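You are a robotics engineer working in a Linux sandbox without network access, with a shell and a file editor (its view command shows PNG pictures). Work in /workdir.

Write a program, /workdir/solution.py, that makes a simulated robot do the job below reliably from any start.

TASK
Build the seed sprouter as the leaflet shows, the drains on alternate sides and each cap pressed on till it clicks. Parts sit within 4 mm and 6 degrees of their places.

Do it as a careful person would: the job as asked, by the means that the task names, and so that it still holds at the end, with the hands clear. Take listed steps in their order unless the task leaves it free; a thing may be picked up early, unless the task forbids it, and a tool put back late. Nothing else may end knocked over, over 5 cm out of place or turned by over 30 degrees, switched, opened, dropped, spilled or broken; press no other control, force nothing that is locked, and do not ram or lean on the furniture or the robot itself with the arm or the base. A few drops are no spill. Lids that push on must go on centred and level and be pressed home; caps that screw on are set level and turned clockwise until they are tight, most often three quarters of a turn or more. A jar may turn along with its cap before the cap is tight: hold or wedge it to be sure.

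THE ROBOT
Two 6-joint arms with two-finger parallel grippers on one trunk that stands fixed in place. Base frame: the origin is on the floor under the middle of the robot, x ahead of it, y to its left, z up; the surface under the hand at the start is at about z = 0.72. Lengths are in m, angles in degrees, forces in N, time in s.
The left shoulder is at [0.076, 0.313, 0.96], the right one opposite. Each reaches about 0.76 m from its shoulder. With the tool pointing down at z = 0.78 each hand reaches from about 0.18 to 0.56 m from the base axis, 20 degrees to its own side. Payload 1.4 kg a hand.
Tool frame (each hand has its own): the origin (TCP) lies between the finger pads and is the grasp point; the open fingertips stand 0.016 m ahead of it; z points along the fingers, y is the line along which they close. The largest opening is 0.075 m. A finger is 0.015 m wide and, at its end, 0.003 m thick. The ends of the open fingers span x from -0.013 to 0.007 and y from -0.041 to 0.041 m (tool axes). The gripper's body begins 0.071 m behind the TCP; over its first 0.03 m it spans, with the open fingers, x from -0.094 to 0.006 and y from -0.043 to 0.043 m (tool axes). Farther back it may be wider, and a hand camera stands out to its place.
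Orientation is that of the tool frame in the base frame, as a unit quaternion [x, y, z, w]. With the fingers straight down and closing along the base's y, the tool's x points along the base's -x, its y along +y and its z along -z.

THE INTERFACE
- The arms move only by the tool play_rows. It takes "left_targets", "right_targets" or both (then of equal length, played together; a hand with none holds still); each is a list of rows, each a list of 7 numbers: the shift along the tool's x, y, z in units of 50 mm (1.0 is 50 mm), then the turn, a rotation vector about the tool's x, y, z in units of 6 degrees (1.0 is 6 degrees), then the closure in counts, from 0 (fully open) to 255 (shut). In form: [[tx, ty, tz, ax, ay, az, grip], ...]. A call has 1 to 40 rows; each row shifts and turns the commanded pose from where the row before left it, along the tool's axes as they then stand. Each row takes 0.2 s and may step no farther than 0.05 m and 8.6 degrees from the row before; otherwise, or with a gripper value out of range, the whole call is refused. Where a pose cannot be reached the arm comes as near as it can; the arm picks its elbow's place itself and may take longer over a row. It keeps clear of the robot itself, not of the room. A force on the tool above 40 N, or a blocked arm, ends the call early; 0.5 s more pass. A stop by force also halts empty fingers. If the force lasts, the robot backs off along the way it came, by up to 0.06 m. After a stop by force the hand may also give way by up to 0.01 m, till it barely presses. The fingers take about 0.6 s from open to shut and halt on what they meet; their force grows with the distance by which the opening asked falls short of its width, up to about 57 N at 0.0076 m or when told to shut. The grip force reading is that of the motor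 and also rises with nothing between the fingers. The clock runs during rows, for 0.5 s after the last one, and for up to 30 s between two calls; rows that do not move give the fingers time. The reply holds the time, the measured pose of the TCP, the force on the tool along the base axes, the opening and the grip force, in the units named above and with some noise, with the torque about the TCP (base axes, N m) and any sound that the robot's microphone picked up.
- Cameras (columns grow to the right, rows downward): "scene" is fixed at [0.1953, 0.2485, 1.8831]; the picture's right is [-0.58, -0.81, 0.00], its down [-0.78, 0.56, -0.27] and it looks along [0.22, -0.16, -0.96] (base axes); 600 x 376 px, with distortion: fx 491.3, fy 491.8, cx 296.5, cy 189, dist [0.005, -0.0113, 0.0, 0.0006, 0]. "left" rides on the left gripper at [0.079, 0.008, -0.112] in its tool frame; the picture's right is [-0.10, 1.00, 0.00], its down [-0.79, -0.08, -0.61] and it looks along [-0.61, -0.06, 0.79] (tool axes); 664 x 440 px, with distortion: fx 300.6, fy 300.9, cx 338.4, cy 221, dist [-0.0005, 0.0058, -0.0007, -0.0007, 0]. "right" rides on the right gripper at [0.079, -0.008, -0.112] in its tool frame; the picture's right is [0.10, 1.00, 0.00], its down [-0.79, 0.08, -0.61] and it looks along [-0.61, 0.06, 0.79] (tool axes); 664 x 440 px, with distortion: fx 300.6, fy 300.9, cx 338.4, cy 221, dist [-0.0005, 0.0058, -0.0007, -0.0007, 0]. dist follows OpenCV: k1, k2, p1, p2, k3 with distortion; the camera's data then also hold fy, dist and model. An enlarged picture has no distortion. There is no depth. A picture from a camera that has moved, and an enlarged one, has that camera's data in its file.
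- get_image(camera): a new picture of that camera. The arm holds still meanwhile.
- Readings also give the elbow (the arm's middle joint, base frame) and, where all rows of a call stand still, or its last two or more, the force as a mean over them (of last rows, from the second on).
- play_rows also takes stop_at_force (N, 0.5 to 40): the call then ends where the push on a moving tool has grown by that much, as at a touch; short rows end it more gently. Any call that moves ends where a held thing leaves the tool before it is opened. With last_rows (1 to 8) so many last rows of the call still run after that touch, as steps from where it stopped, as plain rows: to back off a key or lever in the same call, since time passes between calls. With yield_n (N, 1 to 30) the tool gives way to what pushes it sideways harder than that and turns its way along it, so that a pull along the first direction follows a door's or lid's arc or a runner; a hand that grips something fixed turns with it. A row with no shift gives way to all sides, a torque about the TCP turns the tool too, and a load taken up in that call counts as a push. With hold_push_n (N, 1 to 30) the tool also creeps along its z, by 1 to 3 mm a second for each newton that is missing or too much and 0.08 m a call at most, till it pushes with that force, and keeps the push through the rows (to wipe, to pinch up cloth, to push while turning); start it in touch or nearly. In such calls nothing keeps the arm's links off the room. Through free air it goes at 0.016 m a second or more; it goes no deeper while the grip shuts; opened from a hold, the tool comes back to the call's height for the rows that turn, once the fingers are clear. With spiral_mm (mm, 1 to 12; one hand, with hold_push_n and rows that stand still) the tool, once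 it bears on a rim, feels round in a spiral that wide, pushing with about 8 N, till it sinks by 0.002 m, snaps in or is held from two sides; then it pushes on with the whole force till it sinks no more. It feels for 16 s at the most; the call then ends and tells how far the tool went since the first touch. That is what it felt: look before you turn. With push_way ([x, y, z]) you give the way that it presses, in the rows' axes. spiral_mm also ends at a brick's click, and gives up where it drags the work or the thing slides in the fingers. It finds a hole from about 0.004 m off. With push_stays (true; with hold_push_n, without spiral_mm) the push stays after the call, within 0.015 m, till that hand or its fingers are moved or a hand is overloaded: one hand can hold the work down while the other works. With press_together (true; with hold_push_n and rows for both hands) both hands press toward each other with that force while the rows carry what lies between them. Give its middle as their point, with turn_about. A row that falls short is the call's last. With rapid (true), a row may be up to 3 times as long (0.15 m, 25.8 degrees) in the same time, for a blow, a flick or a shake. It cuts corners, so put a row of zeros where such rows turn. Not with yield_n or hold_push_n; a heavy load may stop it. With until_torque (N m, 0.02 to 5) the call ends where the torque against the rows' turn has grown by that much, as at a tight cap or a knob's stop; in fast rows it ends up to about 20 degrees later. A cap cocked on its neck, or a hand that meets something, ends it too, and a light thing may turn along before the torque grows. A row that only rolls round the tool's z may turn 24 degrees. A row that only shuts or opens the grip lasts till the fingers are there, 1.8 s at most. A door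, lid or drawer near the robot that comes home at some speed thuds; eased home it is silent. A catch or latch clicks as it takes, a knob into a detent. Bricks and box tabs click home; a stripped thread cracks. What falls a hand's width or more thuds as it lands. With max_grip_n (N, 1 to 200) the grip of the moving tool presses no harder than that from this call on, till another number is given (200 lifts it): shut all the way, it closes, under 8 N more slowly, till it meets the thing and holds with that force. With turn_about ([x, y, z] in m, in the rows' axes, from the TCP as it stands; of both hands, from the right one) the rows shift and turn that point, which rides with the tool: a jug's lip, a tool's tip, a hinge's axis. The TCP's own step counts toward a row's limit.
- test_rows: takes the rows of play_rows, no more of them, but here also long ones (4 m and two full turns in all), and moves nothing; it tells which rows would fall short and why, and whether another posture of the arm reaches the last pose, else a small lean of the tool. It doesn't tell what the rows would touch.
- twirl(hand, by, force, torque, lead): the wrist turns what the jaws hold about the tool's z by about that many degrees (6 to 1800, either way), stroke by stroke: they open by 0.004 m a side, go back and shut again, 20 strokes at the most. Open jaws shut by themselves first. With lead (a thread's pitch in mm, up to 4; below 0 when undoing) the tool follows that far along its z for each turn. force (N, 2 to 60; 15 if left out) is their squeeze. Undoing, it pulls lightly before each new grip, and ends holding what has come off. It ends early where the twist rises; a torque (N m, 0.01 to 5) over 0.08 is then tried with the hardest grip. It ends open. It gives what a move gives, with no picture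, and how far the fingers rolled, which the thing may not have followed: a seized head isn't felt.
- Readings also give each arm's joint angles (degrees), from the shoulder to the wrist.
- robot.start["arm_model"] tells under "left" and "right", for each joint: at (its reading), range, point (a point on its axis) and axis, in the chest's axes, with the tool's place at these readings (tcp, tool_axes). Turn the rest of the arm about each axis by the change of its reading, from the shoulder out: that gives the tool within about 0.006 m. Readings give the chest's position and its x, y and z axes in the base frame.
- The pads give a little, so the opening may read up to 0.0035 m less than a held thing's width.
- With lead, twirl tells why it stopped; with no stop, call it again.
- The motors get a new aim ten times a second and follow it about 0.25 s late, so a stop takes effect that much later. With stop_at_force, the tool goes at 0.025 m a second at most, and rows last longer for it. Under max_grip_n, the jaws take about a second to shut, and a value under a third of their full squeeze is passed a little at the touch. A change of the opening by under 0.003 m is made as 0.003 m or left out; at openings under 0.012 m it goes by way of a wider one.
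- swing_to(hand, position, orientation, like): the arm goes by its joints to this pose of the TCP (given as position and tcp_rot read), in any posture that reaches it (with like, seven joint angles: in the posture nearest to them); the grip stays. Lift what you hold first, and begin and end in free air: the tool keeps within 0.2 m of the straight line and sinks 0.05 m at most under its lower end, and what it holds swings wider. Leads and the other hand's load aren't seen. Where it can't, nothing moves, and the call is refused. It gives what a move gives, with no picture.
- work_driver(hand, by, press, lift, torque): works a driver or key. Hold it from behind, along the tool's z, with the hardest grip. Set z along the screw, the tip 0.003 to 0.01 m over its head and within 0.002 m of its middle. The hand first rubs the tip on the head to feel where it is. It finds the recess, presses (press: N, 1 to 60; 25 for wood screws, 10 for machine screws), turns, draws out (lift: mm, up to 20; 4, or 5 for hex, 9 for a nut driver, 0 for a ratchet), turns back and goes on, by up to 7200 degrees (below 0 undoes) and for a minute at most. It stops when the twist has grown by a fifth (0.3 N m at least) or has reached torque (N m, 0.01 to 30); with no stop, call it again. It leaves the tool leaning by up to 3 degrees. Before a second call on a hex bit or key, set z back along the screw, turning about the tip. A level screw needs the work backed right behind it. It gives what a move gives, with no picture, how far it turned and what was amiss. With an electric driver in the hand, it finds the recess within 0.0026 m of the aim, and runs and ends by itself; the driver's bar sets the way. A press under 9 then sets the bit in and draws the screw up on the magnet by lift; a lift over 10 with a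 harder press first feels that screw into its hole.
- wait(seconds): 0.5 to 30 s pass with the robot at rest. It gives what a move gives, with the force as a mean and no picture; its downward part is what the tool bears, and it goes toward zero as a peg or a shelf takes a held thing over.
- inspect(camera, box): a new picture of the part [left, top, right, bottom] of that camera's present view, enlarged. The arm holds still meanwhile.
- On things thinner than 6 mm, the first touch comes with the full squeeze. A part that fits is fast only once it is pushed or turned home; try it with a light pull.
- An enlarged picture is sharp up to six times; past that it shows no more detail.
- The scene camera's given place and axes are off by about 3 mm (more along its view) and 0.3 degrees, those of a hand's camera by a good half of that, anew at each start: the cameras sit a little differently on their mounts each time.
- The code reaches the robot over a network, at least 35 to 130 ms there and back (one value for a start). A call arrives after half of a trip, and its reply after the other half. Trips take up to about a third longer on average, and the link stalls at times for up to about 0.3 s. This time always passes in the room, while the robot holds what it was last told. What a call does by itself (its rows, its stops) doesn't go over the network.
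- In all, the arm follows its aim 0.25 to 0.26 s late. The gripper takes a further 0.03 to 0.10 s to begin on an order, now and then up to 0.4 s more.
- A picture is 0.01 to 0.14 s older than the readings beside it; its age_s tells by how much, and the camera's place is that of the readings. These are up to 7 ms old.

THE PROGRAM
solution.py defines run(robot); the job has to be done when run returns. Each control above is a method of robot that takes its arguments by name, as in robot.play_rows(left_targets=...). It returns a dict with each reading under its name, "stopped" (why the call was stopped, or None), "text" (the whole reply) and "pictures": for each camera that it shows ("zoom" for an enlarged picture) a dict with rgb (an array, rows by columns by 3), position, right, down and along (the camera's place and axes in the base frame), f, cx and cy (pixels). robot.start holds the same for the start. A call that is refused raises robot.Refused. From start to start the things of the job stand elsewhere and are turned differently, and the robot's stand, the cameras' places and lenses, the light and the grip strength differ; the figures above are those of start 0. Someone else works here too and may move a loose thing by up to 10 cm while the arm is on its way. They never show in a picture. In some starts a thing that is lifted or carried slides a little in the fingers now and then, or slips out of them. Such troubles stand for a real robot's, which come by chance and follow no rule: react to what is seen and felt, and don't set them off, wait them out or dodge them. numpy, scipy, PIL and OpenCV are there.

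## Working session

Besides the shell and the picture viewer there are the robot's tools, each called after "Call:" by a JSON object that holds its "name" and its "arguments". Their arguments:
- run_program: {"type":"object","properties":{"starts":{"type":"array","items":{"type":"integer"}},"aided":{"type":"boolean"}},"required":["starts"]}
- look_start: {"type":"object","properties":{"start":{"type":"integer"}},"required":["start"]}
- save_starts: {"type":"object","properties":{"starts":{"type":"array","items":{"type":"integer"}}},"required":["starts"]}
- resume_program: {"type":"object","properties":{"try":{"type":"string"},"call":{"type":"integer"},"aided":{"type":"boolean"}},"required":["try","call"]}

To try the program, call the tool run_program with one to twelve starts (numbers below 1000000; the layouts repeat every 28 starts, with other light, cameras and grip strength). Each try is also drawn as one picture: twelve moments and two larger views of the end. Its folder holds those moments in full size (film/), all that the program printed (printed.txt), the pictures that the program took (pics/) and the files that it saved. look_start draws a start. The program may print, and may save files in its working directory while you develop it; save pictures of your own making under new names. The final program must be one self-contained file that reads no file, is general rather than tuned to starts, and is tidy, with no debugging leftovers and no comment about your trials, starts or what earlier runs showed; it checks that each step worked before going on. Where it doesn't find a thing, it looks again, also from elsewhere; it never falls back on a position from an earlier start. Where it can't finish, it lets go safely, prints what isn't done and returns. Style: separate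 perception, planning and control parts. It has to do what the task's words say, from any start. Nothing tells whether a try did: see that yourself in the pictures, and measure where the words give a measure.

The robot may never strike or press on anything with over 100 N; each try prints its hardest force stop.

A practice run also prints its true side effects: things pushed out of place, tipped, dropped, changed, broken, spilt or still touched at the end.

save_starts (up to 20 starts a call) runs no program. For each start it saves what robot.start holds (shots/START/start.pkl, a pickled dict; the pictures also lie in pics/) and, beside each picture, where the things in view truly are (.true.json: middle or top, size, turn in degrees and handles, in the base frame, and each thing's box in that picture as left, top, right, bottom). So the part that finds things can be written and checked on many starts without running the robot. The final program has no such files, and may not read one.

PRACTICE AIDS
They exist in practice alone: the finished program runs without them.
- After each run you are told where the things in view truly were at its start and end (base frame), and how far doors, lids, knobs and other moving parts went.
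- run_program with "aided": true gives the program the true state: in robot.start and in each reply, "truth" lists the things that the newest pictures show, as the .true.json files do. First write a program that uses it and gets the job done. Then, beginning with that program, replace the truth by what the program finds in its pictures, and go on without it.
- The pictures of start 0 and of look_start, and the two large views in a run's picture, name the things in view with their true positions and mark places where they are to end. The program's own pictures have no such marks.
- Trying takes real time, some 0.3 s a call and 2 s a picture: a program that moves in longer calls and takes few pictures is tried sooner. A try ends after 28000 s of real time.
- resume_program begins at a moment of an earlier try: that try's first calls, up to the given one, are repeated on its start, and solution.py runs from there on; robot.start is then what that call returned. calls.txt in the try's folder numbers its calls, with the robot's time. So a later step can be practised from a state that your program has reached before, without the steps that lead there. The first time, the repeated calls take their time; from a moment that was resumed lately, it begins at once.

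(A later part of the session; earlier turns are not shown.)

Call:
{"name": "run_program", "arguments": {"starts": [0,2,3,6,7,9,11,13]}}

```text
start 0: the program ran to its end; ended at 663 s after 436 calls; force stops 0; side effects: none; picture: runs/020_start0/film.png
truly, at the start (base frame, m): green seed tray middle [0.468, 0.275, 0.741], turned -12.0 degrees; white tray divider middle [0.423, -0.263, 0.739], turned -109.0 degrees; green seed tray middle [0.606, 0.548, 0.741], turned 59.0 degrees; white tray divider middle [0.41, -0.301, 0.739], turned -109.0 degrees; green seed tray middle [0.263, 0.524, 0.741], turned 140.0 degrees; white tray divider middle [0.397, -0.339, 0.739], turned -109.0 degrees; blue water tray middle [0.39, -0.117, 0.741], turned -80.0 degrees; sprouter lid middle [0.588, -0.196, 0.74], turned -88.0 degrees; red siphon cap middle [0.305, 0.185, 0.73], turned 46.0 degrees; red siphon cap middle [0.559, 0.148, 0.73], turned 58.0 degrees; red siphon cap middle [0.49, 0.438, 0.73], turned 102.0 degrees; red siphon cap middle [0.558, 0.054, 0.73], turned -55.0 degrees; yellow vent cap middle [0.6, 0.269, 0.728], turned 163.0 degrees; white drip dish middle [0.422, 0.05, 0.743], turned -90.0 degrees; divider holder middle [0.41, -0.301, 0.728], turned -109.0 degrees; froth sieve middle [0.397, -0.45, 0.734], turned -90.0 degrees
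truly, at the end (base frame, m): green seed tray middle [0.422, 0.051, 0.78], turned -90.0 degrees; white tray divider middle [0.423, -0.264, 0.739], turned -109.0 degrees; green seed tray middle [0.606, 0.548, 0.741], turned 59.0 degrees; white tray divider middle [0.422, 0.051, 0.781], turned -90.0 degrees; green seed tray middle [0.425, 0.244, 0.741], turned 102.0 degrees; white tray divider middle [0.397, -0.339, 0.739], turned -109.0 degrees; blue water tray middle [0.384, -0.118, 0.741], turned -79.0 degrees; sprouter lid middle [0.588, -0.196, 0.74], turned -88.0 degrees; red siphon cap middle [0.422, 0.018, 0.78], turned 120.0 degrees; red siphon cap middle [0.559, 0.148, 0.73], turned 58.0 degrees; red siphon cap middle [0.569, 0.336, 0.729], turned 32.0 degrees; red siphon cap middle [0.558, 0.054, 0.73], turned -55.0 degrees; yellow vent cap middle [0.6, 0.269, 0.728], turned 163.0 degrees; divider holder middle [0.41, -0.3, 0.728], turned -109.0 degrees; froth sieve middle [0.397, -0.45, 0.734], turned -90.0 degrees; feed hopper middle [0.517, -0.45, 0.741], turned -90.0 degrees
emulated drop
emulated drop
emulated drop
emulated drop
the seed tray is not where it was
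the left hand has met something on its way down
the left hand has met something on its way down
the left hand has met something on its way down
the left hand has met something on its way down
the left hand has met something on its way down
the left hand has met something on its way down
the left hand has met something on its way down
the left hand has met something on its way down
the siphon cap is not where it was
the left hand has met something on its way down
the left hand has met something on its way down
the left hand has met something on its way down
Not done: seed tray, divider

start 2: the program ran to its end; ended at 1017 s after 958 calls; force stops 0; side effects: none; picture: runs/020_start2/film.png
truly, at the start (base frame, m): green seed tray middle [0.524, 0.18, 0.741], turned 178.0 degrees; white tray divider middle [0.501, -0.271, 0.739], turned -81.0 degrees; green seed tray middle [0.331, 0.286, 0.741], turned -57.0 degrees; white tray divider middle [0.507, -0.311, 0.739], turned -81.0 degrees; green seed tray middle [0.414, 0.521, 0.741], turned -71.0 degrees; white tray divider middle [0.514, -0.35, 0.739], turned -81.0 degrees; blue water tray middle [0.57, -0.062, 0.741], turned 1.0 degrees; sprouter lid middle [0.319, -0.183, 0.74], turned 155.0 degrees; red siphon cap middle [0.521, 0.401, 0.73], turned 29.0 degrees; red siphon cap middle [0.469, 0.314, 0.73], turned 118.0 degrees; red siphon cap middle [0.494, 0.356, 0.73], turned 18.0 degrees; red siphon cap middle [0.645, 0.205, 0.73], turned -82.0 degrees; yellow vent cap middle [0.671, 0.369, 0.728], turned 132.0 degrees; white drip dish middle [0.422, 0.0, 0.743], turned -90.0 degrees; divider holder middle [0.507, -0.311, 0.728], turned -81.0 degrees
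truly, at the end (base frame, m): green seed tray middle [0.416, -0.007, 0.815], turned 89.0 degrees; green seed tray middle [0.416, -0.007, 0.78], turned -91.0 degrees; white tray divider middle [0.417, -0.008, 0.816], turned -91.0 degrees; green seed tray middle [0.414, 0.521, 0.741], turned -71.0 degrees; white tray divider middle [0.504, -0.292, 0.729], turned -82.0 degrees; blue water tray middle [0.57, -0.062, 0.741], turned 1.0 degrees; sprouter lid middle [0.319, -0.183, 0.74], turned 155.0 degrees; red siphon cap middle [0.486, 0.075, 0.73], turned -81.0 degrees; red siphon cap middle [0.403, 0.139, 0.73], turned -147.0 degrees; red siphon cap middle [0.645, 0.205, 0.73], turned -82.0 degrees; yellow vent cap middle [0.671, 0.369, 0.728], turned 132.0 degrees; froth sieve middle [0.397, -0.5, 0.734], turned -90.0 degrees; divider holder middle [0.507, -0.311, 0.728], turned -81.0 degrees; feed hopper middle [0.517, -0.5, 0.741], turned -90.0 degrees; juicer lid middle [0.422, -0.632, 0.768], turned 90.0 degrees; white drip dish middle [0.415, -0.007, 0.743], turned -91.0 degrees
emulated drop
emulated drop
emulated drop
emulated drop
the seed tray is not where it was
the seed tray is not where it was
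the siphon cap has been moved
the seed tray is not where it was
the seed tray is not where it was
emulated drop
emulated drop
the siphon cap has been moved
The sprouter is built.

start 3: the program ran to its end; ended at 1002 s after 721 calls; force stops 0; side effects: sprout divider2 on the floor; picture: runs/020_start3/film.png
truly, at the start (base frame, m): green seed tray middle [0.641, 0.058, 0.741], turned -169.0 degrees; white tray divider middle [0.435, -0.195, 0.739], turned -123.0 degrees; green seed tray middle [0.5, 0.377, 0.741], turned 60.0 degrees; white tray divider middle [0.414, -0.229, 0.739], turned -123.0 degrees; green seed tray middle [0.601, 0.563, 0.741], turned -110.0 degrees; white tray divider middle [0.392, -0.263, 0.739], turned -123.0 degrees; blue water tray middle [0.455, -0.056, 0.741], turned -95.0 degrees; sprouter lid middle [0.594, -0.233, 0.74], turned -92.0 degrees; red siphon cap middle [0.516, 0.23, 0.73], turned 78.0 degrees; red siphon cap middle [0.628, 0.424, 0.73], turned 5.0 degrees; red siphon cap middle [0.565, 0.202, 0.73], turned -65.0 degrees; red siphon cap middle [0.257, 0.161, 0.73], turned -61.0 degrees; yellow vent cap middle [0.645, 0.294, 0.728], turned 78.0 degrees; divider holder middle [0.414, -0.229, 0.728], turned -123.0 degrees; white drip dish middle [0.472, 0.1, 0.743], turned -90.0 degrees; froth sieve middle [0.447, -0.4, 0.734], turned -90.0 degrees
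truly, at the end (base frame, m): green seed tray middle [0.641, 0.058, 0.741], turned -169.0 degrees; green seed tray middle [0.472, 0.1, 0.78], turned -90.0 degrees; white tray divider middle [0.452, 0.02, 0.721], turned 86.0 degrees; green seed tray middle [0.471, 0.1, 0.815], turned 90.0 degrees; blue water tray middle [0.455, -0.056, 0.741], turned -95.0 degrees; sprouter lid middle [0.59, -0.228, 0.74], turned -93.0 degrees; red siphon cap middle [0.49, -0.01, 0.74], turned 86.0 degrees; red siphon cap middle [0.565, 0.202, 0.73], turned -65.0 degrees; yellow vent cap middle [0.645, 0.294, 0.728], turned 78.0 degrees; froth sieve middle [0.447, -0.4, 0.734], turned -90.0 degrees; divider holder middle [0.414, -0.227, 0.728], turned -122.0 degrees; juicer lid middle [0.472, -0.532, 0.768], turned 90.0 degrees; feed hopper middle [0.567, -0.4, 0.741], turned -90.0 degrees; white drip dish middle [0.472, 0.1, 0.743], turned -90.0 degrees; grey pulp cup middle [0.452, -0.665, 0.767], turned -90.0 degrees
emulated drop
the fallen divider is not where it was
emulated drop
emulated drop
emulated drop
emulated drop
emulated drop
the fallen divider is not where it was
the fingers missed the fallen divider
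no divider is within reach
no divider is within reach
no divider is within reach
no divider is within reach
no divider is within reach
no divider is within reach
no divider is within reach
no divider is within reach
no divider is within reach
no divider is within reach
Not done: divider

start 6: the program ran to its end; ended at 1189 s after 846 calls; force stops 0; side effects: none; picture: runs/020_start6/film.png
truly, at the start (base frame, m): green seed tray middle [0.251, 0.119, 0.741], turned -122.0 degrees; white tray divider middle [0.492, -0.269, 0.739], turned -63.0 degrees; green seed tray middle [0.435, 0.336, 0.741], turned 47.0 degrees; white tray divider middle [0.51, -0.305, 0.739], turned -63.0 degrees; green seed tray middle [0.403, 0.521, 0.741], turned -7.0 degrees; white tray divider middle [0.529, -0.34, 0.739], turned -63.0 degrees; blue water tray middle [0.415, -0.146, 0.741], turned -90.0 degrees; sprouter lid middle [0.582, -0.03, 0.74], turned -10.0 degrees; red siphon cap middle [0.571, 0.588, 0.73], turned 136.0 degrees; red siphon cap middle [0.712, 0.334, 0.73], turned -105.0 degrees; red siphon cap middle [0.538, 0.076, 0.73], turned 176.0 degrees; red siphon cap middle [0.554, 0.477, 0.73], turned 85.0 degrees; yellow vent cap middle [0.55, 0.188, 0.728], turned 119.0 degrees; white drip dish middle [0.422, 0.0, 0.743], turned -90.0 degrees; divider holder middle [0.51, -0.305, 0.728], turned -63.0 degrees; froth sieve middle [0.397, -0.5, 0.734], turned -90.0 degrees
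truly, at the end (base frame, m): green seed tray middle [0.423, 0.0, 0.78], turned -90.0 degrees; white tray divider middle [0.476, -0.074, 0.735], turned -82.0 degrees; green seed tray middle [0.423, 0.0, 0.815], turned 90.0 degrees; white tray divider middle [0.454, -0.074, 0.735], turned -82.0 degrees; green seed tray middle [0.403, 0.521, 0.741], turned -7.0 degrees; blue water tray middle [0.415, -0.148, 0.741], turned -90.0 degrees; sprouter lid middle [0.582, -0.03, 0.74], turned -10.0 degrees; red siphon cap middle [0.571, 0.588, 0.73], turned 136.0 degrees; red siphon cap middle [0.712, 0.334, 0.73], turned -105.0 degrees; red siphon cap middle [0.497, 0.078, 0.73], turned 34.0 degrees; yellow vent cap middle [0.55, 0.188, 0.728], turned 119.0 degrees; froth sieve middle [0.397, -0.5, 0.734], turned -90.0 degrees; divider holder middle [0.51, -0.304, 0.728], turned -62.0 degrees; feed hopper middle [0.517, -0.5, 0.741], turned -90.0 degrees; juicer lid middle [0.422, -0.632, 0.768], turned 90.0 degrees; white drip dish middle [0.422, 0.0, 0.743], turned -90.0 degrees
emulated drop
emulated drop
emulated drop
emulated drop
emulated drop
no divider is within reach
no divider is within reach
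no divider is within reach
no divider is within reach
no divider is within reach
no divider is within reach
no divider is within reach
no divider is within reach
no divider is within reach
no divider is within reach
no divider is within reach
no divider is within reach
no divider is within reach
Not done: divider

start 7: the program ran to its end; ended at 509 s after 315 calls; force stops 0; side effects: none; picture: runs/020_start7/film.png
truly, at the start (base frame, m): green seed tray middle [0.434, 0.28, 0.741], turned -10.0 degrees; white tray divider middle [0.476, -0.194, 0.739], turned -89.0 degrees; green seed tray middle [0.496, 0.447, 0.741], turned -1.0 degrees; white tray divider middle [0.476, -0.234, 0.739], turned -89.0 degrees; green seed tray middle [0.412, 0.629, 0.741], turned -130.0 degrees; white tray divider middle [0.477, -0.274, 0.739], turned -89.0 degrees; blue water tray middle [0.434, -0.074, 0.741], turned -84.0 degrees; sprouter lid middle [0.734, -0.194, 0.74], turned -60.0 degrees; red siphon cap middle [0.598, 0.36, 0.73], turned -17.0 degrees; red siphon cap middle [0.648, 0.147, 0.73], turned -9.0 degrees; red siphon cap middle [0.582, 0.241, 0.73], turned 113.0 degrees; red siphon cap middle [0.539, 0.249, 0.73], turned -127.0 degrees; yellow vent cap middle [0.711, 0.417, 0.728], turned 161.0 degrees; juicer lid middle [0.472, -0.532, 0.768], turned 90.0 degrees; froth sieve middle [0.447, -0.4, 0.734], turned -90.0 degrees; grey pulp cup middle [0.452, -0.665, 0.767], turned -90.0 degrees
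truly, at the end (base frame, m): green seed tray middle [0.433, 0.281, 0.741], turned -11.0 degrees; white tray divider middle [0.474, 0.092, 0.771], turned 60.0 degrees; green seed tray middle [0.472, 0.099, 0.78], turned -90.0 degrees; white tray divider middle [0.476, -0.234, 0.739], turned -89.0 degrees; green seed tray middle [0.412, 0.629, 0.741], turned -130.0 degrees; white tray divider middle [0.472, 0.099, 0.784], turned -90.0 degrees; blue water tray middle [0.434, -0.074, 0.741], turned -84.0 degrees; sprouter lid middle [0.734, -0.194, 0.74], turned -60.0 degrees; red siphon cap middle [0.598, 0.36, 0.73], turned -17.0 degrees; red siphon cap middle [0.648, 0.147, 0.73], turned -9.0 degrees; red siphon cap middle [0.582, 0.241, 0.73], turned 113.0 degrees; red siphon cap middle [0.508, 0.209, 0.729], turned -147.0 degrees; yellow vent cap middle [0.711, 0.417, 0.728], turned 161.0 degrees; froth sieve middle [0.447, -0.4, 0.734], turned -90.0 degrees; divider holder middle [0.476, -0.234, 0.728], turned -89.0 degrees; juicer lid middle [0.472, -0.532, 0.768], turned 90.0 degrees
the divider holder is not where it was
emulated drop
emulated drop
the left hand has met something on its way down
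the left hand has met something on its way down
the left hand has met something on its way down
the left hand has met something on its way down
the left hand has met something on its way down
the left hand has met something on its way down
the left hand has met something on its way down
the left hand has met something on its way down
the left hand has met something on its way down
the left hand has met something on its way down
the left hand has met something on its way down
the left hand has met something on its way down
the left hand has met something on its way down
Not done: siphon cap, seed tray, divider

start 9: the program ran to its end; ended at 550 s after 473 calls; force stops 1, the hardest at 40 N; side effects: sprout divider0 is still touched; picture: runs/020_start9/film.png
truly, at the start (base frame, m): green seed tray middle [0.529, 0.133, 0.741], turned -90.0 degrees; white tray divider middle [0.408, -0.363, 0.739], turned -71.0 degrees; green seed tray middle [0.531, 0.32, 0.741], turned -10.0 degrees; white tray divider middle [0.421, -0.401, 0.739], turned -71.0 degrees; green seed tray middle [0.231, 0.406, 0.741], turned -29.0 degrees; white tray divider middle [0.433, -0.439, 0.739], turned -71.0 degrees; blue water tray middle [0.377, -0.213, 0.741], turned -107.0 degrees; sprouter lid middle [0.599, -0.37, 0.74], turned -105.0 degrees; red siphon cap middle [0.493, 0.477, 0.73], turned -55.0 degrees; red siphon cap middle [0.301, 0.179, 0.73], turned -60.0 degrees; red siphon cap middle [0.622, -0.024, 0.73], turned 25.0 degrees; red siphon cap middle [0.399, 0.235, 0.73], turned -108.0 degrees; yellow vent cap middle [0.654, 0.389, 0.728], turned -83.0 degrees; white drip dish middle [0.422, -0.05, 0.743], turned -90.0 degrees
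truly, at the end (base frame, m): green seed tray middle [0.423, -0.051, 0.78], turned -90.0 degrees; white tray divider middle [0.4, -0.048, 0.87], turned 90.0 degrees; green seed tray middle [0.531, 0.32, 0.741], turned -10.0 degrees; white tray divider middle [0.42, -0.399, 0.739], turned -72.0 degrees; green seed tray middle [0.231, 0.406, 0.741], turned -29.0 degrees; white tray divider middle [0.432, -0.437, 0.739], turned -72.0 degrees; blue water tray middle [0.379, -0.212, 0.741], turned -107.0 degrees; sprouter lid middle [0.599, -0.37, 0.74], turned -105.0 degrees; red siphon cap middle [0.493, 0.477, 0.73], turned -55.0 degrees; red siphon cap middle [0.301, 0.179, 0.73], turned -60.0 degrees; red siphon cap middle [0.622, -0.024, 0.73], turned 25.0 degrees; red siphon cap middle [0.399, 0.235, 0.73], turned -108.0 degrees; white drip dish middle [0.422, -0.05, 0.743], turned -90.0 degrees; divider holder middle [0.42, -0.399, 0.728], turned -72.0 degrees; sprouter leaflet middle [0.789, -0.029, 0.853], turned -84.0 degrees; froth sieve middle [0.397, -0.55, 0.734], turned -90.0 degrees
emulated drop
the right arm was stopped: stopped in row 6 (right hand): the force on the tool passed its limit at 40 N (the readings are from after the stop); the commanded pose is now the measured one
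the fallen divider has been moved
the fallen divider is not where it was
the divider does not line up
the left hand has met something on its way down
the divider does not line up
the left hand has met something on its way down
the left hand has met something on its way down
the left hand has met something on its way down
the left hand has met something on its way down
the left hand has met something on its way down
the left hand has met something on its way down
the left hand has met something on its way down
Not done: divider, siphon cap, seed tray, divider
there is no free place for the divider
there is no free place for the divider
there is no free place for the divider

start 11: the program ran to its end; ended at 301 s after 241 calls; force stops 0; side effects: none; picture: runs/020_start11/film.png
truly, at the start (base frame, m): green seed tray middle [0.269, 0.142, 0.741], turned -91.0 degrees; white tray divider middle [0.394, -0.266, 0.739], turned -118.0 degrees; green seed tray middle [0.372, 0.33, 0.741], turned -168.0 degrees; white tray divider middle [0.376, -0.301, 0.739], turned -118.0 degrees; green seed tray middle [0.416, 0.563, 0.741], turned 159.0 degrees; white tray divider middle [0.357, -0.336, 0.739], turned -118.0 degrees; blue water tray middle [0.374, -0.12, 0.741], turned 178.0 degrees; sprouter lid middle [0.628, -0.217, 0.74], turned 0.0 degrees; red siphon cap middle [0.661, 0.248, 0.73], turned -54.0 degrees; red siphon cap middle [0.505, 0.436, 0.73], turned -143.0 degrees; red siphon cap middle [0.545, 0.142, 0.73], turned 151.0 degrees; red siphon cap middle [0.588, 0.4, 0.73], turned -123.0 degrees; yellow vent cap middle [0.538, 0.389, 0.728], turned 87.0 degrees; white drip dish middle [0.422, 0.05, 0.743], turned -90.0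 degrees; divider holder middle [0.376, -0.301, 0.728], turned -118.0 degrees
truly, at the end (base frame, m): green seed tray middle [0.421, 0.049, 0.78], turned -90.0 degrees; white tray divider middle [0.396, -0.264, 0.739], turned -118.0 degrees; green seed tray middle [0.372, 0.33, 0.741], turned -168.0 degrees; white tray divider middle [0.421, 0.049, 0.781], turned -90.0 degrees; green seed tray middle [0.416, 0.563, 0.741], turned 159.0 degrees; white tray divider middle [0.451, -0.027, 0.721], turned 81.0 degrees; blue water tray middle [0.374, -0.12, 0.741], turned 178.0 degrees; sprouter lid middle [0.628, -0.217, 0.74], turned 0.0 degrees; red siphon cap middle [0.661, 0.248, 0.73], turned -54.0 degrees; red siphon cap middle [0.505, 0.436, 0.73], turned -143.0 degrees; red siphon cap middle [0.38, 0.098, 0.779], turned -36.0 degrees; red siphon cap middle [0.588, 0.4, 0.73], turned -123.0 degrees; yellow vent cap middle [0.538, 0.389, 0.728], turned 87.0 degrees; divider holder middle [0.376, -0.3, 0.728], turned -118.0 degrees; froth sieve middle [0.397, -0.45, 0.734], turned -90.0 degrees; feed hopper middle [0.517, -0.45, 0.741], turned -90.0 degrees
emulated drop
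emulated drop
no siphon cap is within reach
no siphon cap is within reach
no siphon cap is within reach
no siphon cap is within reach
no siphon cap is within reach
no siphon cap is within reach
no siphon cap is within reach
no siphon cap is within reach
no siphon cap is within reach
no siphon cap is within reach
no siphon cap is within reach
no siphon cap is within reach
no siphon cap is within reach
Not done: siphon cap, seed tray, divider

start 13: the program ran to its end; ended at 401 s after 283 calls; force stops 0; side effects: none; picture: runs/020_start13/film.png
truly, at the start (base frame, m): green seed tray middle [0.708, 0.043, 0.741], turned 170.0 degrees; white tray divider middle [0.399, -0.26, 0.739], turned -67.0 degrees; green seed tray middle [0.339, 0.292, 0.741], turned 133.0 degrees; white tray divider middle [0.414, -0.297, 0.739], turned -67.0 degrees; green seed tray middle [0.362, 0.499, 0.741], turned 135.0 degrees; white tray divider middle [0.43, -0.334, 0.739], turned -67.0 degrees; blue water tray middle [0.464, -0.11, 0.741], turned -13.0 degrees; sprouter lid middle [0.651, -0.155, 0.74], turned 110.0 degrees; red siphon cap middle [0.577, 0.409, 0.73], turned 56.0 degrees; red siphon cap middle [0.649, 0.44, 0.73], turned -22.0 degrees; red siphon cap middle [0.476, 0.155, 0.73], turned 64.0 degrees; red siphon cap middle [0.581, 0.287, 0.73], turned -150.0 degrees; yellow vent cap middle [0.557, 0.211, 0.728], turned 79.0 degrees; white drip dish middle [0.522, 0.05, 0.743], turned -90.0 degrees; divider holder middle [0.414, -0.297, 0.728], turned -67.0 degrees; froth sieve middle [0.497, -0.45, 0.734], turned -90.0 degrees
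truly, at the end (base frame, m): green seed tray middle [0.526, 0.044, 0.784], turned -89.0 degrees; white tray divider middle [0.492, -0.026, 0.721], turned -92.0 degrees; green seed tray middle [0.339, 0.292, 0.741], turned 133.0 degrees; white tray divider middle [0.414, -0.297, 0.739], turned -67.0 degrees; green seed tray middle [0.362, 0.499, 0.741], turned 135.0 degrees; white tray divider middle [0.43, -0.334, 0.739], turned -67.0 degrees; blue water tray middle [0.464, -0.11, 0.741], turned -13.0 degrees; sprouter lid middle [0.651, -0.155, 0.74], turned 110.0 degrees; red siphon cap middle [0.581, 0.287, 0.73], turned -150.0 degrees; yellow vent cap middle [0.557, 0.211, 0.728], turned 79.0 degrees; divider holder middle [0.414, -0.297, 0.728], turned -67.0 degrees; froth sieve middle [0.497, -0.45, 0.734], turned -90.0 degrees; juicer lid middle [0.522, -0.582, 0.768], turned 90.0 degrees; feed hopper middle [0.617, -0.45, 0.741], turned -90.0 degrees
emulated drop
the fallen divider is not where it was
the fingers missed the fallen divider
the left hand has met something on its way down
the fallen divider is not where it was
the fallen divider is not where it was
the fallen divider is not where it was
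no divider is within reach
no divider is within reach
no divider is within reach
no divider is within reach
no divider is within reach
no divider is within reach
no divider is within reach
Not done: divider, siphon cap, seed tray, divider
```

```bash
cd /workdir
cat > ov.sh <<'E'
#!/bin/bash
# overview of a run's trace after the survey
awk '/SURVEY/{f=1} f' runs/$1/trace.txt | grep -E '^ *[0-9]+ +[0-9.]+ [A-Z]' | grep -v SURVEY | awk -v a=${2:-0} -v b=${3:-99999} '$1>=a && $1<=b' | cut -c1-150
E
chmod +x ov.sh; ./ov.sh 020_start0 0 330; echo; ./ov.sh 020_start3; echo; ./ov.sh 020_start13
```

```text
  60   49.9 TAKE seed tray (467,276,-0.0 y-11.8 t0.0) left lean 0 cost 1.3 
  75   64.7 INSTALL seed tray on (421,51,0.0 y-0.1 t0.0)
  94   87.2 DONE seed tray rel [-0.1 0.1 0.1|0.0 0.0 -0.1] at (421,51,39.1 y-90.2 t0.1)
  94   87.2 TAKE divider (408,-300,8.0 y70.9 t0.0) right lean 10 cost 1.4 
 105  105.4 ADD divider (408,-300,7.9 y70.9 t0.0)
 107  107.8 INSTALL divider on (420,51,39.0 y-90.2 t0.1)
 108  110.6 DROP divider (452,-19,108.8 y86.4 t0.3)
 109  111.8 MISHAP emulated drop
 109  111.8 FORGET divider (452,-18,108.8 y86.2 t0.3)
 142  155.9 ADD fallen divider (523,-46,0.0 y69.9 t0.0)
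 142  155.9 DRAG fallen divider (523,-46,-0.0 y70.0 t0.0) right lean 30 cost 6.6 to (497,-82,-0.0 y70.0 t0.0)
 154  182.8 FORGET fallen divider (523,-46,-0.1 y69.9 t0.0)
 160  182.8 ADD fallen divider (510,-79,0.0 y70.0 t0.0)
 160  182.8 TAKE fallen divider (509,-79,-0.0 y70.0 t0.0) left lean 38 cost 12.1 RELAY
 175  206.1 MEETING giver (265,-131,260.7 y22.2 t89.6) [-73.  21. 130. -65.  -6.  89.] taker cost 2.9
 177  223.8 TAKE divider (301,-101,248.9 y-29.9 t1.0) right lean 30 cost 2.9 
 191  241.5 INSTALL divider on (420,51,38.9 y-90.3 t0.1)
 242  295.5 DONE divider rel [0.0 1.1 0.7|-0.3 -0.1 0.0] at (420,52,50.6 y-90.2 t0.2)
 242  295.5 TAKE siphon cap (489,438,-0.0 y0.0 t0.0) left lean 0 cost 1.6 
 254  314.2 INSTALL siphon cap on (420,51,38.9 y-90.3 t0.1)
 255  318.7 DROP siphon cap (464,100,110.1 y-83.7 t0.7)
 256  319.8 MISHAP emulated drop
 256  319.8 FORGET siphon cap (464,99,109.1 y-84.1 t0.7)
 260  319.8 ADD siphon cap (477,136,0.0 y0.0 t0.0)
 260  319.8 TAKE siphon cap (477,136,0.0 y0.0 t0.0) left lean 0 cost 2.0 
 271  338.2 INSTALL siphon cap on (420,51,38.9 y-90.2 t0.1)
 272  341.7 DROP siphon cap (436,103,119.8 y-43.5 t0.2)
 273  342.9 MISHAP emulated drop
 273  342.9 FORGET siphon cap (435,104,118.3 y-43.7 t0.0)
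 276  342.9 ADD siphon cap (480,319,9.2 y-84.0 t89.3)
 276  342.9 TAKE siphon cap (304,186,-0.0 y0.0 t0.0) left lean 10 cost 2.0 
 286  358.4 INSTALL siphon cap on (420,51,38.9 y-90.3 t0.1)
 316  394.1 DONE siphon cap rel [0.0 0.0 0.0|0.0 0.0 0.0] at (420,18,49.8 y74.7 t0.1)
 316  394.1 TAKE seed tray (262,524,0.0 y140.2 t0.0) left lean 10 cost 1.2 
 327  413.2 INSTALL seed tray on (420,51,38.9 y-90.3 t0.1)
 328  417.0 DROP seed tray (458,159,107.0 y98.8 t0.4)
 329  418.2 MISHAP emulated drop
 329  418.2 FORGET seed tray (457,159,105.8 y98.9 t0.4)

  58   47.3 TAKE seed tray (501,377,0.0 y59.9 t0.0) left lean 10 cost 1.9 
  70   61.4 INSTALL seed tray on (474,100,0.0 y0.2 t0.0)
  90   87.6 DONE seed tray rel [-0.3 0.2 -0.7|-0.1 0.0 -0.1] at (473,101,38.4 y-89.8 t0.1)
  90   87.6 TAKE divider (395,-262,7.9 y57.6 t0.0) right lean 38 cost 2.8 
 103  109.6 ADD divider (393,-263,7.9 y57.4 t0.0)
 104  111.8 INSTALL divider on (472,99,38.3 y-90.0 t0.1)
 105  113.4 DROP divider (461,-170,95.8 y66.6 t0.4)
 106  114.6 MISHAP emulated drop
 106  114.6 FORGET divider (460,-171,95.0 y66.7 t0.3)
 125  114.6 ADD fallen divider (425,-226,29.8 y50.7 t13.5)
 125  114.6 TAKE fallen divider (425,-226,29.9 y50.7 t13.5) right lean 0 cost 5.6 RELAY
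 128  143.3 FORGET fallen divider (425,-226,29.9 y50.7 t13.5)
 128  143.3 MISHAP the fallen divider is not where it was
 140  143.3 ADD fallen divider (434,-214,8.4 y57.5 t0.0)
 140  143.3 TAKE divider (436,-195,7.9 y57.5 t0.0) left lean 38 cost 5.3 
 151  173.4 ADD divider (436,-195,7.9 y57.6 t0.1)
 152  175.7 INSTALL divider on (472,100,38.7 y-90.1 t0.1)
 186  208.4 DONE divider rel [0.6 -0.3 -0.1|1.4 -0.1 0.0] at (473,99,49.6 y90.0 t1.5)
 186  208.4 TAKE siphon cap (517,229,-0.0 y0.0 t0.0) left lean 10 cost 1.7 
 203  230.1 INSTALL siphon cap on (473,99,38.7 y-90.0 t0.1)
 204  232.8 DROP siphon cap (477,81,108.9 y13.2 t0.2)
 205  234.0 MISHAP emulated drop
 205  234.0 FORGET siphon cap (477,82,108.1 y13.4 t0.1)
 209  234.0 ADD siphon cap (486,121,50.7 y-0.0 t0.0)
 209  234.0 TAKE siphon cap (486,121,50.8 y-0.0 t0.2) left lean 10 cost 2.3 RELAY
 221  251.1 SET DOWN siphon cap (340,-60,0.0 y60.0 t0.0)
 233  265.0 TAKE siphon cap (341,-60,0.0 y60.1 t0.0) left lean 10 cost 1.8 
 245  275.7 INSTALL siphon cap on (473,100,38.7 y-90.0 t0.1)
 246  278.1 DROP siphon cap (447,40,109.8 y84.2 t0.3)
 247  279.2 MISHAP emulated drop
 247  279.2 FORGET siphon cap (447,40,109.5 y84.3 t0.4)
 360  362.9 ADD siphon cap (480,-10,21.3 y-10.6 t89.8)
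 360  362.9 TAKE siphon cap (258,160,-0.0 y0.0 t0.0) left lean 10 cost 2.1 
 371  394.1 INSTALL siphon cap on (473,99,39.0 y-89.9 t0.1)
 404  431.8 DONE siphon cap rel [0.0 0.0 0.0|0.0 0.0 0.0] at (472,66,50.0 y89.8 t0.1)
 404  431.8 TAKE seed tray (602,563,-0.0 y-109.5 t0.0) left lean 30 cost 3.0 
 415  464.6 INSTALL seed tray on (473,99,39.1 y-90.3 t0.1)
 416  469.1 DROP seed tray (548,259,109.4 y161.4 t14.1)
 417  470.3 MISHAP emulated drop
 417  470.3 FORGET seed tray (548,258,112.3 y161.2 t14.2)
 420  470.3 ADD seed tray (554,290,0.0 y-172.6 t0.0)
 420  470.3 TAKE seed tray (554,290,0.0 y-172.6 t0.0) left lean 10 cost 1.9 
 430  501.8 INSTALL seed tray on (473,99,39.1 y-90.3 t0.1)
 460  538.4 DONE seed tray rel [-0.2 0.2 0.0|-0.1 0.1 0.2] at (472,99,74.1 y90.0 t0.0)
 460  538.4 TAKE divider (415,-229,7.9 y57.6 t0.1) right lean 38 cost 3.6 
 471  571.5 ADD divider (415,-229,7.9 y57.6 t0.1)
 473  573.7 INSTALL divider on (473,99,74.1 y90.0 t0.0)
 474  576.9 DROP divider (449,71,188.5 y89.4 t0.5)
 475  578.0 MISHAP emulated drop
 475  578.0 FORGET divider (449,70,187.6 y89.6 t0.4)
 520  640.0 ADD fallen divider (434,-212,9.7 y57.3 t0.0)
 520  640.0 TAKE fallen divider (435,-214,7.7 y57.4 t0.5) right lean 0 cost 5.8 RELAY
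 536  677.0 MEETING giver (252,115,261.0 y-29.4 t90.0) [ 77.  18. 134. -64.  16. -86.] taker cost 2.1
 538  690.8 TAKE divider (302,98,251.2 y-120.1 t0.6) left lean 30 cost 2.1 
 551  705.9 INSTALL divider on (473,99,73.9 y90.0 t0.0)
 553  714.4 DROP divider (392,84,243.5 y-105.3 t1.2)
 554  715.6 MISHAP emulated drop
 554  715.6 FORGET divider (392,84,241.5 y-105.3 t1.2)
 573  731.9 ADD fallen divider (593,-170,8.3 y87.8 t6.1)
 573  731.9 TAKE fallen divider (435,-214,7.9 y57.6 t0.4) right lean 20 cost 5.6 RELAY
 576  757.2 FORGET fallen divider (435,-214,7.9 y57.6 t0.4)
 576  757.2 MISHAP the fallen divider is not where it was
 658  855.0 ADD fallen divider (539,-234,6.0 y-2.5 t8.1)
 658  855.0 TAKE fallen divider (539,-234,5.4 y-2.5 t7.1) right lean 0 cost 11.6 RELAY
 673  901.3 FORGET fallen divider (540,-233,3.5 y-2.4 t6.7)
 673  901.3 MISHAP the fingers missed the fallen divider
 720  964.8 ADD fallen divider (699,-63,46.9 y2.0 t14.0)
 720  964.8 MISHAP no divider is within reach
 720  964.8 MISHAP no divider is within reach
 720  964.8 MISHAP no divider is within reach
 720  964.8 MISHAP no divider is within reach
 720  964.8 MISHAP no divider is within reach
 720  964.8 MISHAP no divider is within reach
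 720  964.8 MISHAP no divider is within reach
 720  964.8 MISHAP no divider is within reach
 720  964.8 MISHAP no divider is within reach
 720  964.8 MISHAP no divider is within reach
 721 1001.9 END stack seed(-0.2,0.1) seed(-0.4,0.4)
 721 1001.9 END cpu 576

  67   52.0 TAKE seed tray (708,44,-0.0 y169.6 t0.0) left lean 43 cost 3.2 RELAY
  79   67.0 SET DOWN seed tray (320,20,0.0 y135.0 t0.0)
  92   82.2 TAKE seed tray (322,18,-0.0 y135.2 t0.0) left lean 10 cost 1.6 
 107  100.5 INSTALL seed tray on (522,50,-0.0 y-0.0 t0.0)
 130  129.1 DONE seed tray rel [-0.5 0.0 0.2|-0.1 -0.1 0.0] at (521,50,39.2 y-90.0 t0.1)
 130  129.1 TAKE divider (398,-260,8.0 y113.0 t0.0) right lean 38 cost 2.5 
 140  143.3 ADD divider (398,-260,8.0 y113.0 t0.0)
 141  145.4 INSTALL divider on (521,50,39.2 y-90.0 t0.1)
 142  148.4 DROP divider (492,29,153.6 y90.4 t0.3)
 143  149.4 MISHAP emulated drop
 143  149.4 FORGET divider (493,30,152.5 y90.3 t0.2)
 165  174.0 ADD fallen divider (453,57,41.0 y2.7 t10.7)
 165  174.0 TAKE fallen divider (453,57,40.1 y2.5 t10.7) left lean 10 cost 9.8 RELAY
 168  191.7 FORGET fallen divider (453,57,40.1 y2.5 t10.7)
 168  191.7 MISHAP the fallen divider is not where it was
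 171  191.7 ADD fallen divider (515,112,35.0 y91.4 t18.1)
 171  191.7 TAKE fallen divider (515,112,35.1 y91.3 t18.4) left lean 10 cost 10.1 RELAY
 182  213.3 FORGET fallen divider (515,112,35.0 y91.3 t18.4)
 182  213.3 MISHAP the fingers missed the fallen divider
 199  233.1 ADD fallen divider (462,63,24.1 y178.4 t18.8)
 199  233.1 TAKE fallen divider (462,63,24.3 y178.5 t19.0) left lean 0 cost 11.8 RELAY
 208  253.9 MISHAP the left hand has met something on its way down
 209  255.8 TAKE fallen divider (462,63,24.3 y178.5 t19.0) left lean 0 cost 10.9 RELAY
 210  255.8 FORGET fallen divider (462,63,24.3 y178.5 t19.0)
 210  255.8 MISHAP the fallen divider is not where it was
 227  283.4 ADD fallen divider (439,68,46.3 y0.9 t21.0)
 227  283.4 TAKE fallen divider (439,68,45.8 y0.8 t21.8) right lean 10 cost 10.7 RELAY
 231  305.2 FORGET fallen divider (439,68,45.8 y0.8 t21.8)
 231  305.2 MISHAP the fallen divider is not where it was
 248  327.9 ADD fallen divider (437,69,47.4 y-178.2 t21.3)
 248  327.9 TAKE fallen divider (438,69,46.8 y-178.1 t22.0) right lean 10 cost 7.0 RELAY
 251  346.5 FORGET fallen divider (438,69,46.8 y-178.1 t22.0)
 251  346.5 MISHAP the fallen divider is not where it was
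 282  391.5 ADD divider (405,-287,-6.7 y112.3 t2.5)
 282  391.5 MISHAP no divider is within reach
 282  391.5 MISHAP no divider is within reach
 282  391.5 MISHAP no divider is within reach
 282  391.5 MISHAP no divider is within reach
 282  391.5 MISHAP no divider is within reach
 282  391.5 MISHAP no divider is within reach
 282  391.5 MISHAP no divider is within reach
 283  400.5 END stack seed(-0.5,0.1)
 283  400.5 END cpu 181
```

```bash
cd /workdir && ./ov.sh 020_start0 329 | head -12; echo; ./ov.sh 020_start7 100| head -24; echo; ./ov.sh 020_start9 90| head -30; echo; ./ov.sh 020_start6 100| uniq -f2 | head -50; echo; ./ov.sh 020_start11 100 | uniq -f2
```

```text
 329  418.2 MISHAP emulated drop
 329  418.2 FORGET seed tray (457,159,105.8 y98.9 t0.4)
 331  418.2 ADD seed tray (465,217,0.0 y105.9 t0.0)
 331  418.2 TAKE seed tray (464,217,0.0 y105.9 t0.0) left lean 0 cost 1.2 
 338  428.1 FORGET seed tray (464,217,0.0 y105.9 t0.0)
 338  428.1 MISHAP the seed tray is not where it was
 347  428.1 ADD seed tray (435,207,0.0 y105.9 t0.0)
 347  428.1 TAKE siphon cap (480,318,8.8 y-84.3 t87.7) left lean 80 cost 16.0 RELAY
 357  462.9 MISHAP the left hand has met something on its way down
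 358  464.9 TAKE siphon cap (480,318,8.4 y-84.1 t87.7) left lean 56 cost 17.1 RELAY
 366  483.9 MISHAP the left hand has met something on its way down
 367  485.8 TAKE siphon cap (480,318,8.4 y-84.1 t87.7) left lean 56 cost 15.7 RELAY

 103   96.0 ADD divider holder (477,-234,0.0 y90.7 t0.0)
 103   96.0 TAKE divider (476,-194,8.0 y90.8 t0.0) right lean 38 cost 3.6 
 111  106.6 ADD divider (474,-194,8.0 y91.0 t0.0)
 113  108.7 INSTALL divider on (470,99,39.0 y-90.2 t0.1)
 114  112.2 DROP divider (447,74,152.6 y90.0 t0.3)
 115  113.4 MISHAP emulated drop
 115  113.4 FORGET divider (446,73,151.0 y89.8 t0.1)
 129  113.4 ADD fallen divider (679,-229,6.2 y30.1 t19.7)
 129  113.4 TAKE divider (475,-274,8.0 y91.0 t0.0) right lean 38 cost 2.5 
 139  141.5 ADD divider (475,-274,8.0 y91.0 t0.0)
 141  143.6 INSTALL divider on (470,99,39.1 y-90.3 t0.1)
 207  207.7 DONE divider rel [-0.2 0.4 2.8|-1.1 0.0 0.0] at (471,101,52.9 y89.6 t1.1)
 207  207.7 TAKE siphon cap (538,249,-0.0 y0.0 t0.0) left lean 10 cost 1.7 
 222  226.7 INSTALL siphon cap on (472,100,39.1 y-90.4 t0.1)
 223  229.1 DROP siphon cap (493,118,113.7 y-0.3 t0.6)
 224  230.2 MISHAP emulated drop
 224  230.2 FORGET siphon cap (495,117,114.9 y-0.2 t0.3)
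 228  230.2 ADD siphon cap (501,216,9.9 y-57.0 t89.9)
 228  230.2 TAKE siphon cap (501,216,9.9 y-57.0 t89.7) left lean 100 cost 14.5 RELAY
 238  257.0 MISHAP the left hand has met something on its way down
 239  259.0 TAKE siphon cap (501,217,8.8 y-56.9 t89.8) left lean 90 cost 14.8 RELAY
 246  278.3 MISHAP the left hand has met something on its way down
 247  280.3 TAKE siphon cap (501,217,8.7 y-56.8 t89.9) left lean 90 cost 13.8 RELAY
 254  299.8 MISHAP the left hand has met something on its way down

 102   97.0 DONE seed tray rel [-0.2 -0.5 0.2|0.0 0.1 0.1] at (421,-51,39.3 y-90.0 t0.1)
 102   97.0 TAKE divider (407,-364,7.9 y108.5 t0.0) right lean 10 cost 1.2 
 116  115.6 ADD divider (407,-364,7.9 y108.6 t0.0)
 118  117.8 INSTALL divider on (422,-51,39.2 y-90.0 t0.1)
 119  120.3 DROP divider (438,-173,117.9 y96.7 t0.5)
 120  121.5 MISHAP emulated drop
 120  121.5 FORGET divider (438,-172,118.2 y96.6 t0.5)
 130  121.5 ADD fallen divider (399,-205,9.7 y36.1 t12.1)
 130  121.5 TAKE fallen divider (399,-206,9.6 y35.7 t12.4) right lean 20 cost 9.5 RELAY
 139  149.9 MISHAP the right arm was stopped: stopped in row 6 (right hand): the force on the tool passed its limit at 40 N (the readings are from aft
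 140  151.9 TAKE fallen divider (399,-206,9.5 y35.5 t12.6) right lean 10 cost 10.2 RELAY
 146  164.0 FORGET fallen divider (399,-206,9.5 y35.5 t12.6)
 146  164.0 MISHAP the fallen divider has been moved
 153  164.0 ADD fallen divider (405,-230,24.8 y4.8 t19.4)
 153  164.0 TAKE fallen divider (405,-230,24.9 y4.9 t19.2) right lean 0 cost 6.4 RELAY
 155  186.0 FORGET fallen divider (405,-230,24.9 y4.9 t19.2)
 155  186.0 MISHAP the fallen divider is not where it was
 172  186.0 ADD fallen divider (404,-240,10.9 y7.0 t0.1)
 172  186.0 TAKE fallen divider (404,-240,11.0 y6.9 t0.5) right lean 10 cost 9.9 RELAY
 185  219.0 MEETING giver (264,107,261.0 y141.5 t90.0) [ 61.  19. 135. -63.  11.  90.] taker cost 5.3
 187  227.5 TAKE divider (304,110,251.8 y68.9 t0.1) left lean 20 cost 5.3 
 201  242.0 INSTALL divider on (422,-51,39.1 y-90.0 t0.1)
 250  297.4 MISHAP the divider does not line up
 251  299.9 INSTALL divider on (422,-51,38.9 y-90.0 t0.0)
 267  319.8 MISHAP the left hand has met something on its way down
 268  321.8 INSTALL divider on (422,-51,38.8 y-89.9 t0.1)
 305  361.5 MISHAP the divider does not line up
 306  364.0 INSTALL divider on (422,-51,38.8 y-89.9 t0.1)
 323  384.1 MISHAP the left hand has met something on its way down
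 324  386.1 INSTALL divider on (422,-51,38.8 y-89.9 t0.1)

 101  103.0 ADD divider (493,-269,7.9 y117.4 t0.0)
 103  105.2 INSTALL divider on (422,-0,39.1 y-89.7 t0.1)
 104  107.9 DROP divider (454,-83,117.5 y98.8 t0.9)
 105  109.0 MISHAP emulated drop
 105  109.0 FORGET divider (454,-83,117.3 y98.7 t0.9)
 116  109.0 ADD fallen divider (914,-248,11.9 y80.5 t15.6)
 116  109.0 TAKE divider (530,-340,8.0 y117.4 t0.0) right lean 10 cost 1.7 
 125  136.1 ADD divider (530,-340,8.0 y117.4 t0.0)
 127  138.3 INSTALL divider on (422,0,39.0 y-89.7 t0.0)
 157  166.7 DONE divider rel [0.4 0.3 -0.6|-0.2 0.1 -0.2] at (423,0,49.4 y90.0 t0.2)
 157  166.7 TAKE siphon cap (554,477,-0.0 y-0.0 t0.0) left lean 20 cost 2.3 
 170  185.7 INSTALL siphon cap on (422,0,39.1 y-89.8 t0.1)
 171  188.5 DROP siphon cap (562,301,118.8 y-19.4 t0.1)
 172  189.7 MISHAP emulated drop
 172  189.7 FORGET siphon cap (562,300,118.4 y-19.4 t0.1)
 174  189.7 ADD siphon cap (560,382,0.0 y-0.0 t0.0)
 174  189.7 TAKE siphon cap (560,382,0.0 y-0.0 t0.0) left lean 20 cost 2.4 
 189  206.6 INSTALL siphon cap on (422,1,39.1 y-89.8 t0.1)
 190  210.2 DROP siphon cap (471,30,112.0 y-48.7 t0.7)
 191  211.4 MISHAP emulated drop
 191  211.4 FORGET siphon cap (470,30,111.1 y-49.1 t0.4)
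 194  211.4 ADD siphon cap (497,79,0.0 y0.0 t0.0)
 194  211.4 TAKE siphon cap (538,77,-0.0 y0.0 t0.0) left lean 20 cost 3.0 
 207  225.9 INSTALL siphon cap on (422,1,39.1 y-89.8 t0.1)
 245  265.3 DONE siphon cap rel [0.0 0.0 0.0|0.0 0.0 0.0] at (423,-32,50.0 y-29.8 t0.1)
 245  265.3 TAKE seed tray (435,336,0.0 y47.5 t0.0) left lean 10 cost 1.3 
 256  283.0 INSTALL seed tray on (422,1,39.1 y-89.8 t0.1)
 257  285.8 DROP seed tray (435,124,117.9 y73.4 t1.9)
 258  286.9 MISHAP emulated drop
 258  286.9 FORGET seed tray (435,123,118.2 y73.5 t1.9)
 262  286.9 ADD seed tray (437,203,0.0 y62.1 t0.0)
 262  286.9 TAKE seed tray (437,203,-0.0 y62.1 t0.0) left lean 10 cost 1.7 
 273  303.3 INSTALL seed tray on (422,1,39.1 y-89.8 t0.1)
 295  327.1 DONE seed tray rel [0.5 -0.1 0.2|-0.1 -0.0 0.1] at (423,1,74.2 y90.3 t0.1)
 295  327.1 TAKE divider (511,-304,7.9 y117.4 t0.0) right lean 10 cost 1.3 
 305  342.5 ADD divider (511,-304,7.9 y117.5 t0.0)
 307  344.7 INSTALL divider on (423,1,74.2 y90.3 t0.1)
 308  348.1 DROP divider (438,-27,146.9 y93.2 t0.3)
 309  349.3 MISHAP emulated drop
 309  349.3 FORGET divider (438,-27,146.4 y93.1 t0.5)
 434  555.7 MISHAP no divider is within reach
 845 1176.1 ADD fallen divider (735,46,-3.4 y175.6 t16.8)
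 845 1176.1 MISHAP no divider is within reach
 846 1188.7 END stack seed(0.4,0.5) seed(0.9,0.7)
 846 1188.7 END cpu 590

 110  101.7 ADD divider (354,-337,8.0 y62.1 t0.0)
 112  103.8 INSTALL divider on (419,50,38.4 y-90.1 t0.3)
 113  107.3 DROP divider (431,22,110.9 y88.2 t0.3)
 114  108.6 MISHAP emulated drop
 114  108.6 FORGET divider (430,21,109.3 y88.2 t0.2)
 155  164.0 ADD fallen divider (448,-28,0.8 y89.9 t3.9)
 155  164.0 TAKE divider (372,-301,8.0 y62.1 t0.0) right lean 20 cost 3.1 
 165  191.9 ADD divider (372,-301,8.0 y62.1 t0.0)
 167  194.1 INSTALL divider on (420,50,38.7 y-90.1 t0.2)
 205  228.7 DONE divider rel [-0.9 0.4 -0.2|-0.2 -0.0 0.2] at (419,50,49.5 y90.1 t0.1)
 205  228.7 TAKE siphon cap (543,141,-0.0 y0.0 t0.0) left lean 10 cost 1.8 
 218  252.5 INSTALL siphon cap on (420,50,38.6 y-90.2 t0.1)
 219  255.5 DROP siphon cap (448,46,111.2 y-45.1 t1.0)
 220  256.9 MISHAP emulated drop
 220  256.9 FORGET siphon cap (448,44,111.5 y-45.2 t0.9)
 240  267.5 ADD siphon cap (372,89,60.0 y52.6 t89.8)
 240  267.5 MISHAP no siphon cap is within reach
 241  300.8 END stack seed(-0.3,-0.1)
 241  300.8 END cpu 531
```

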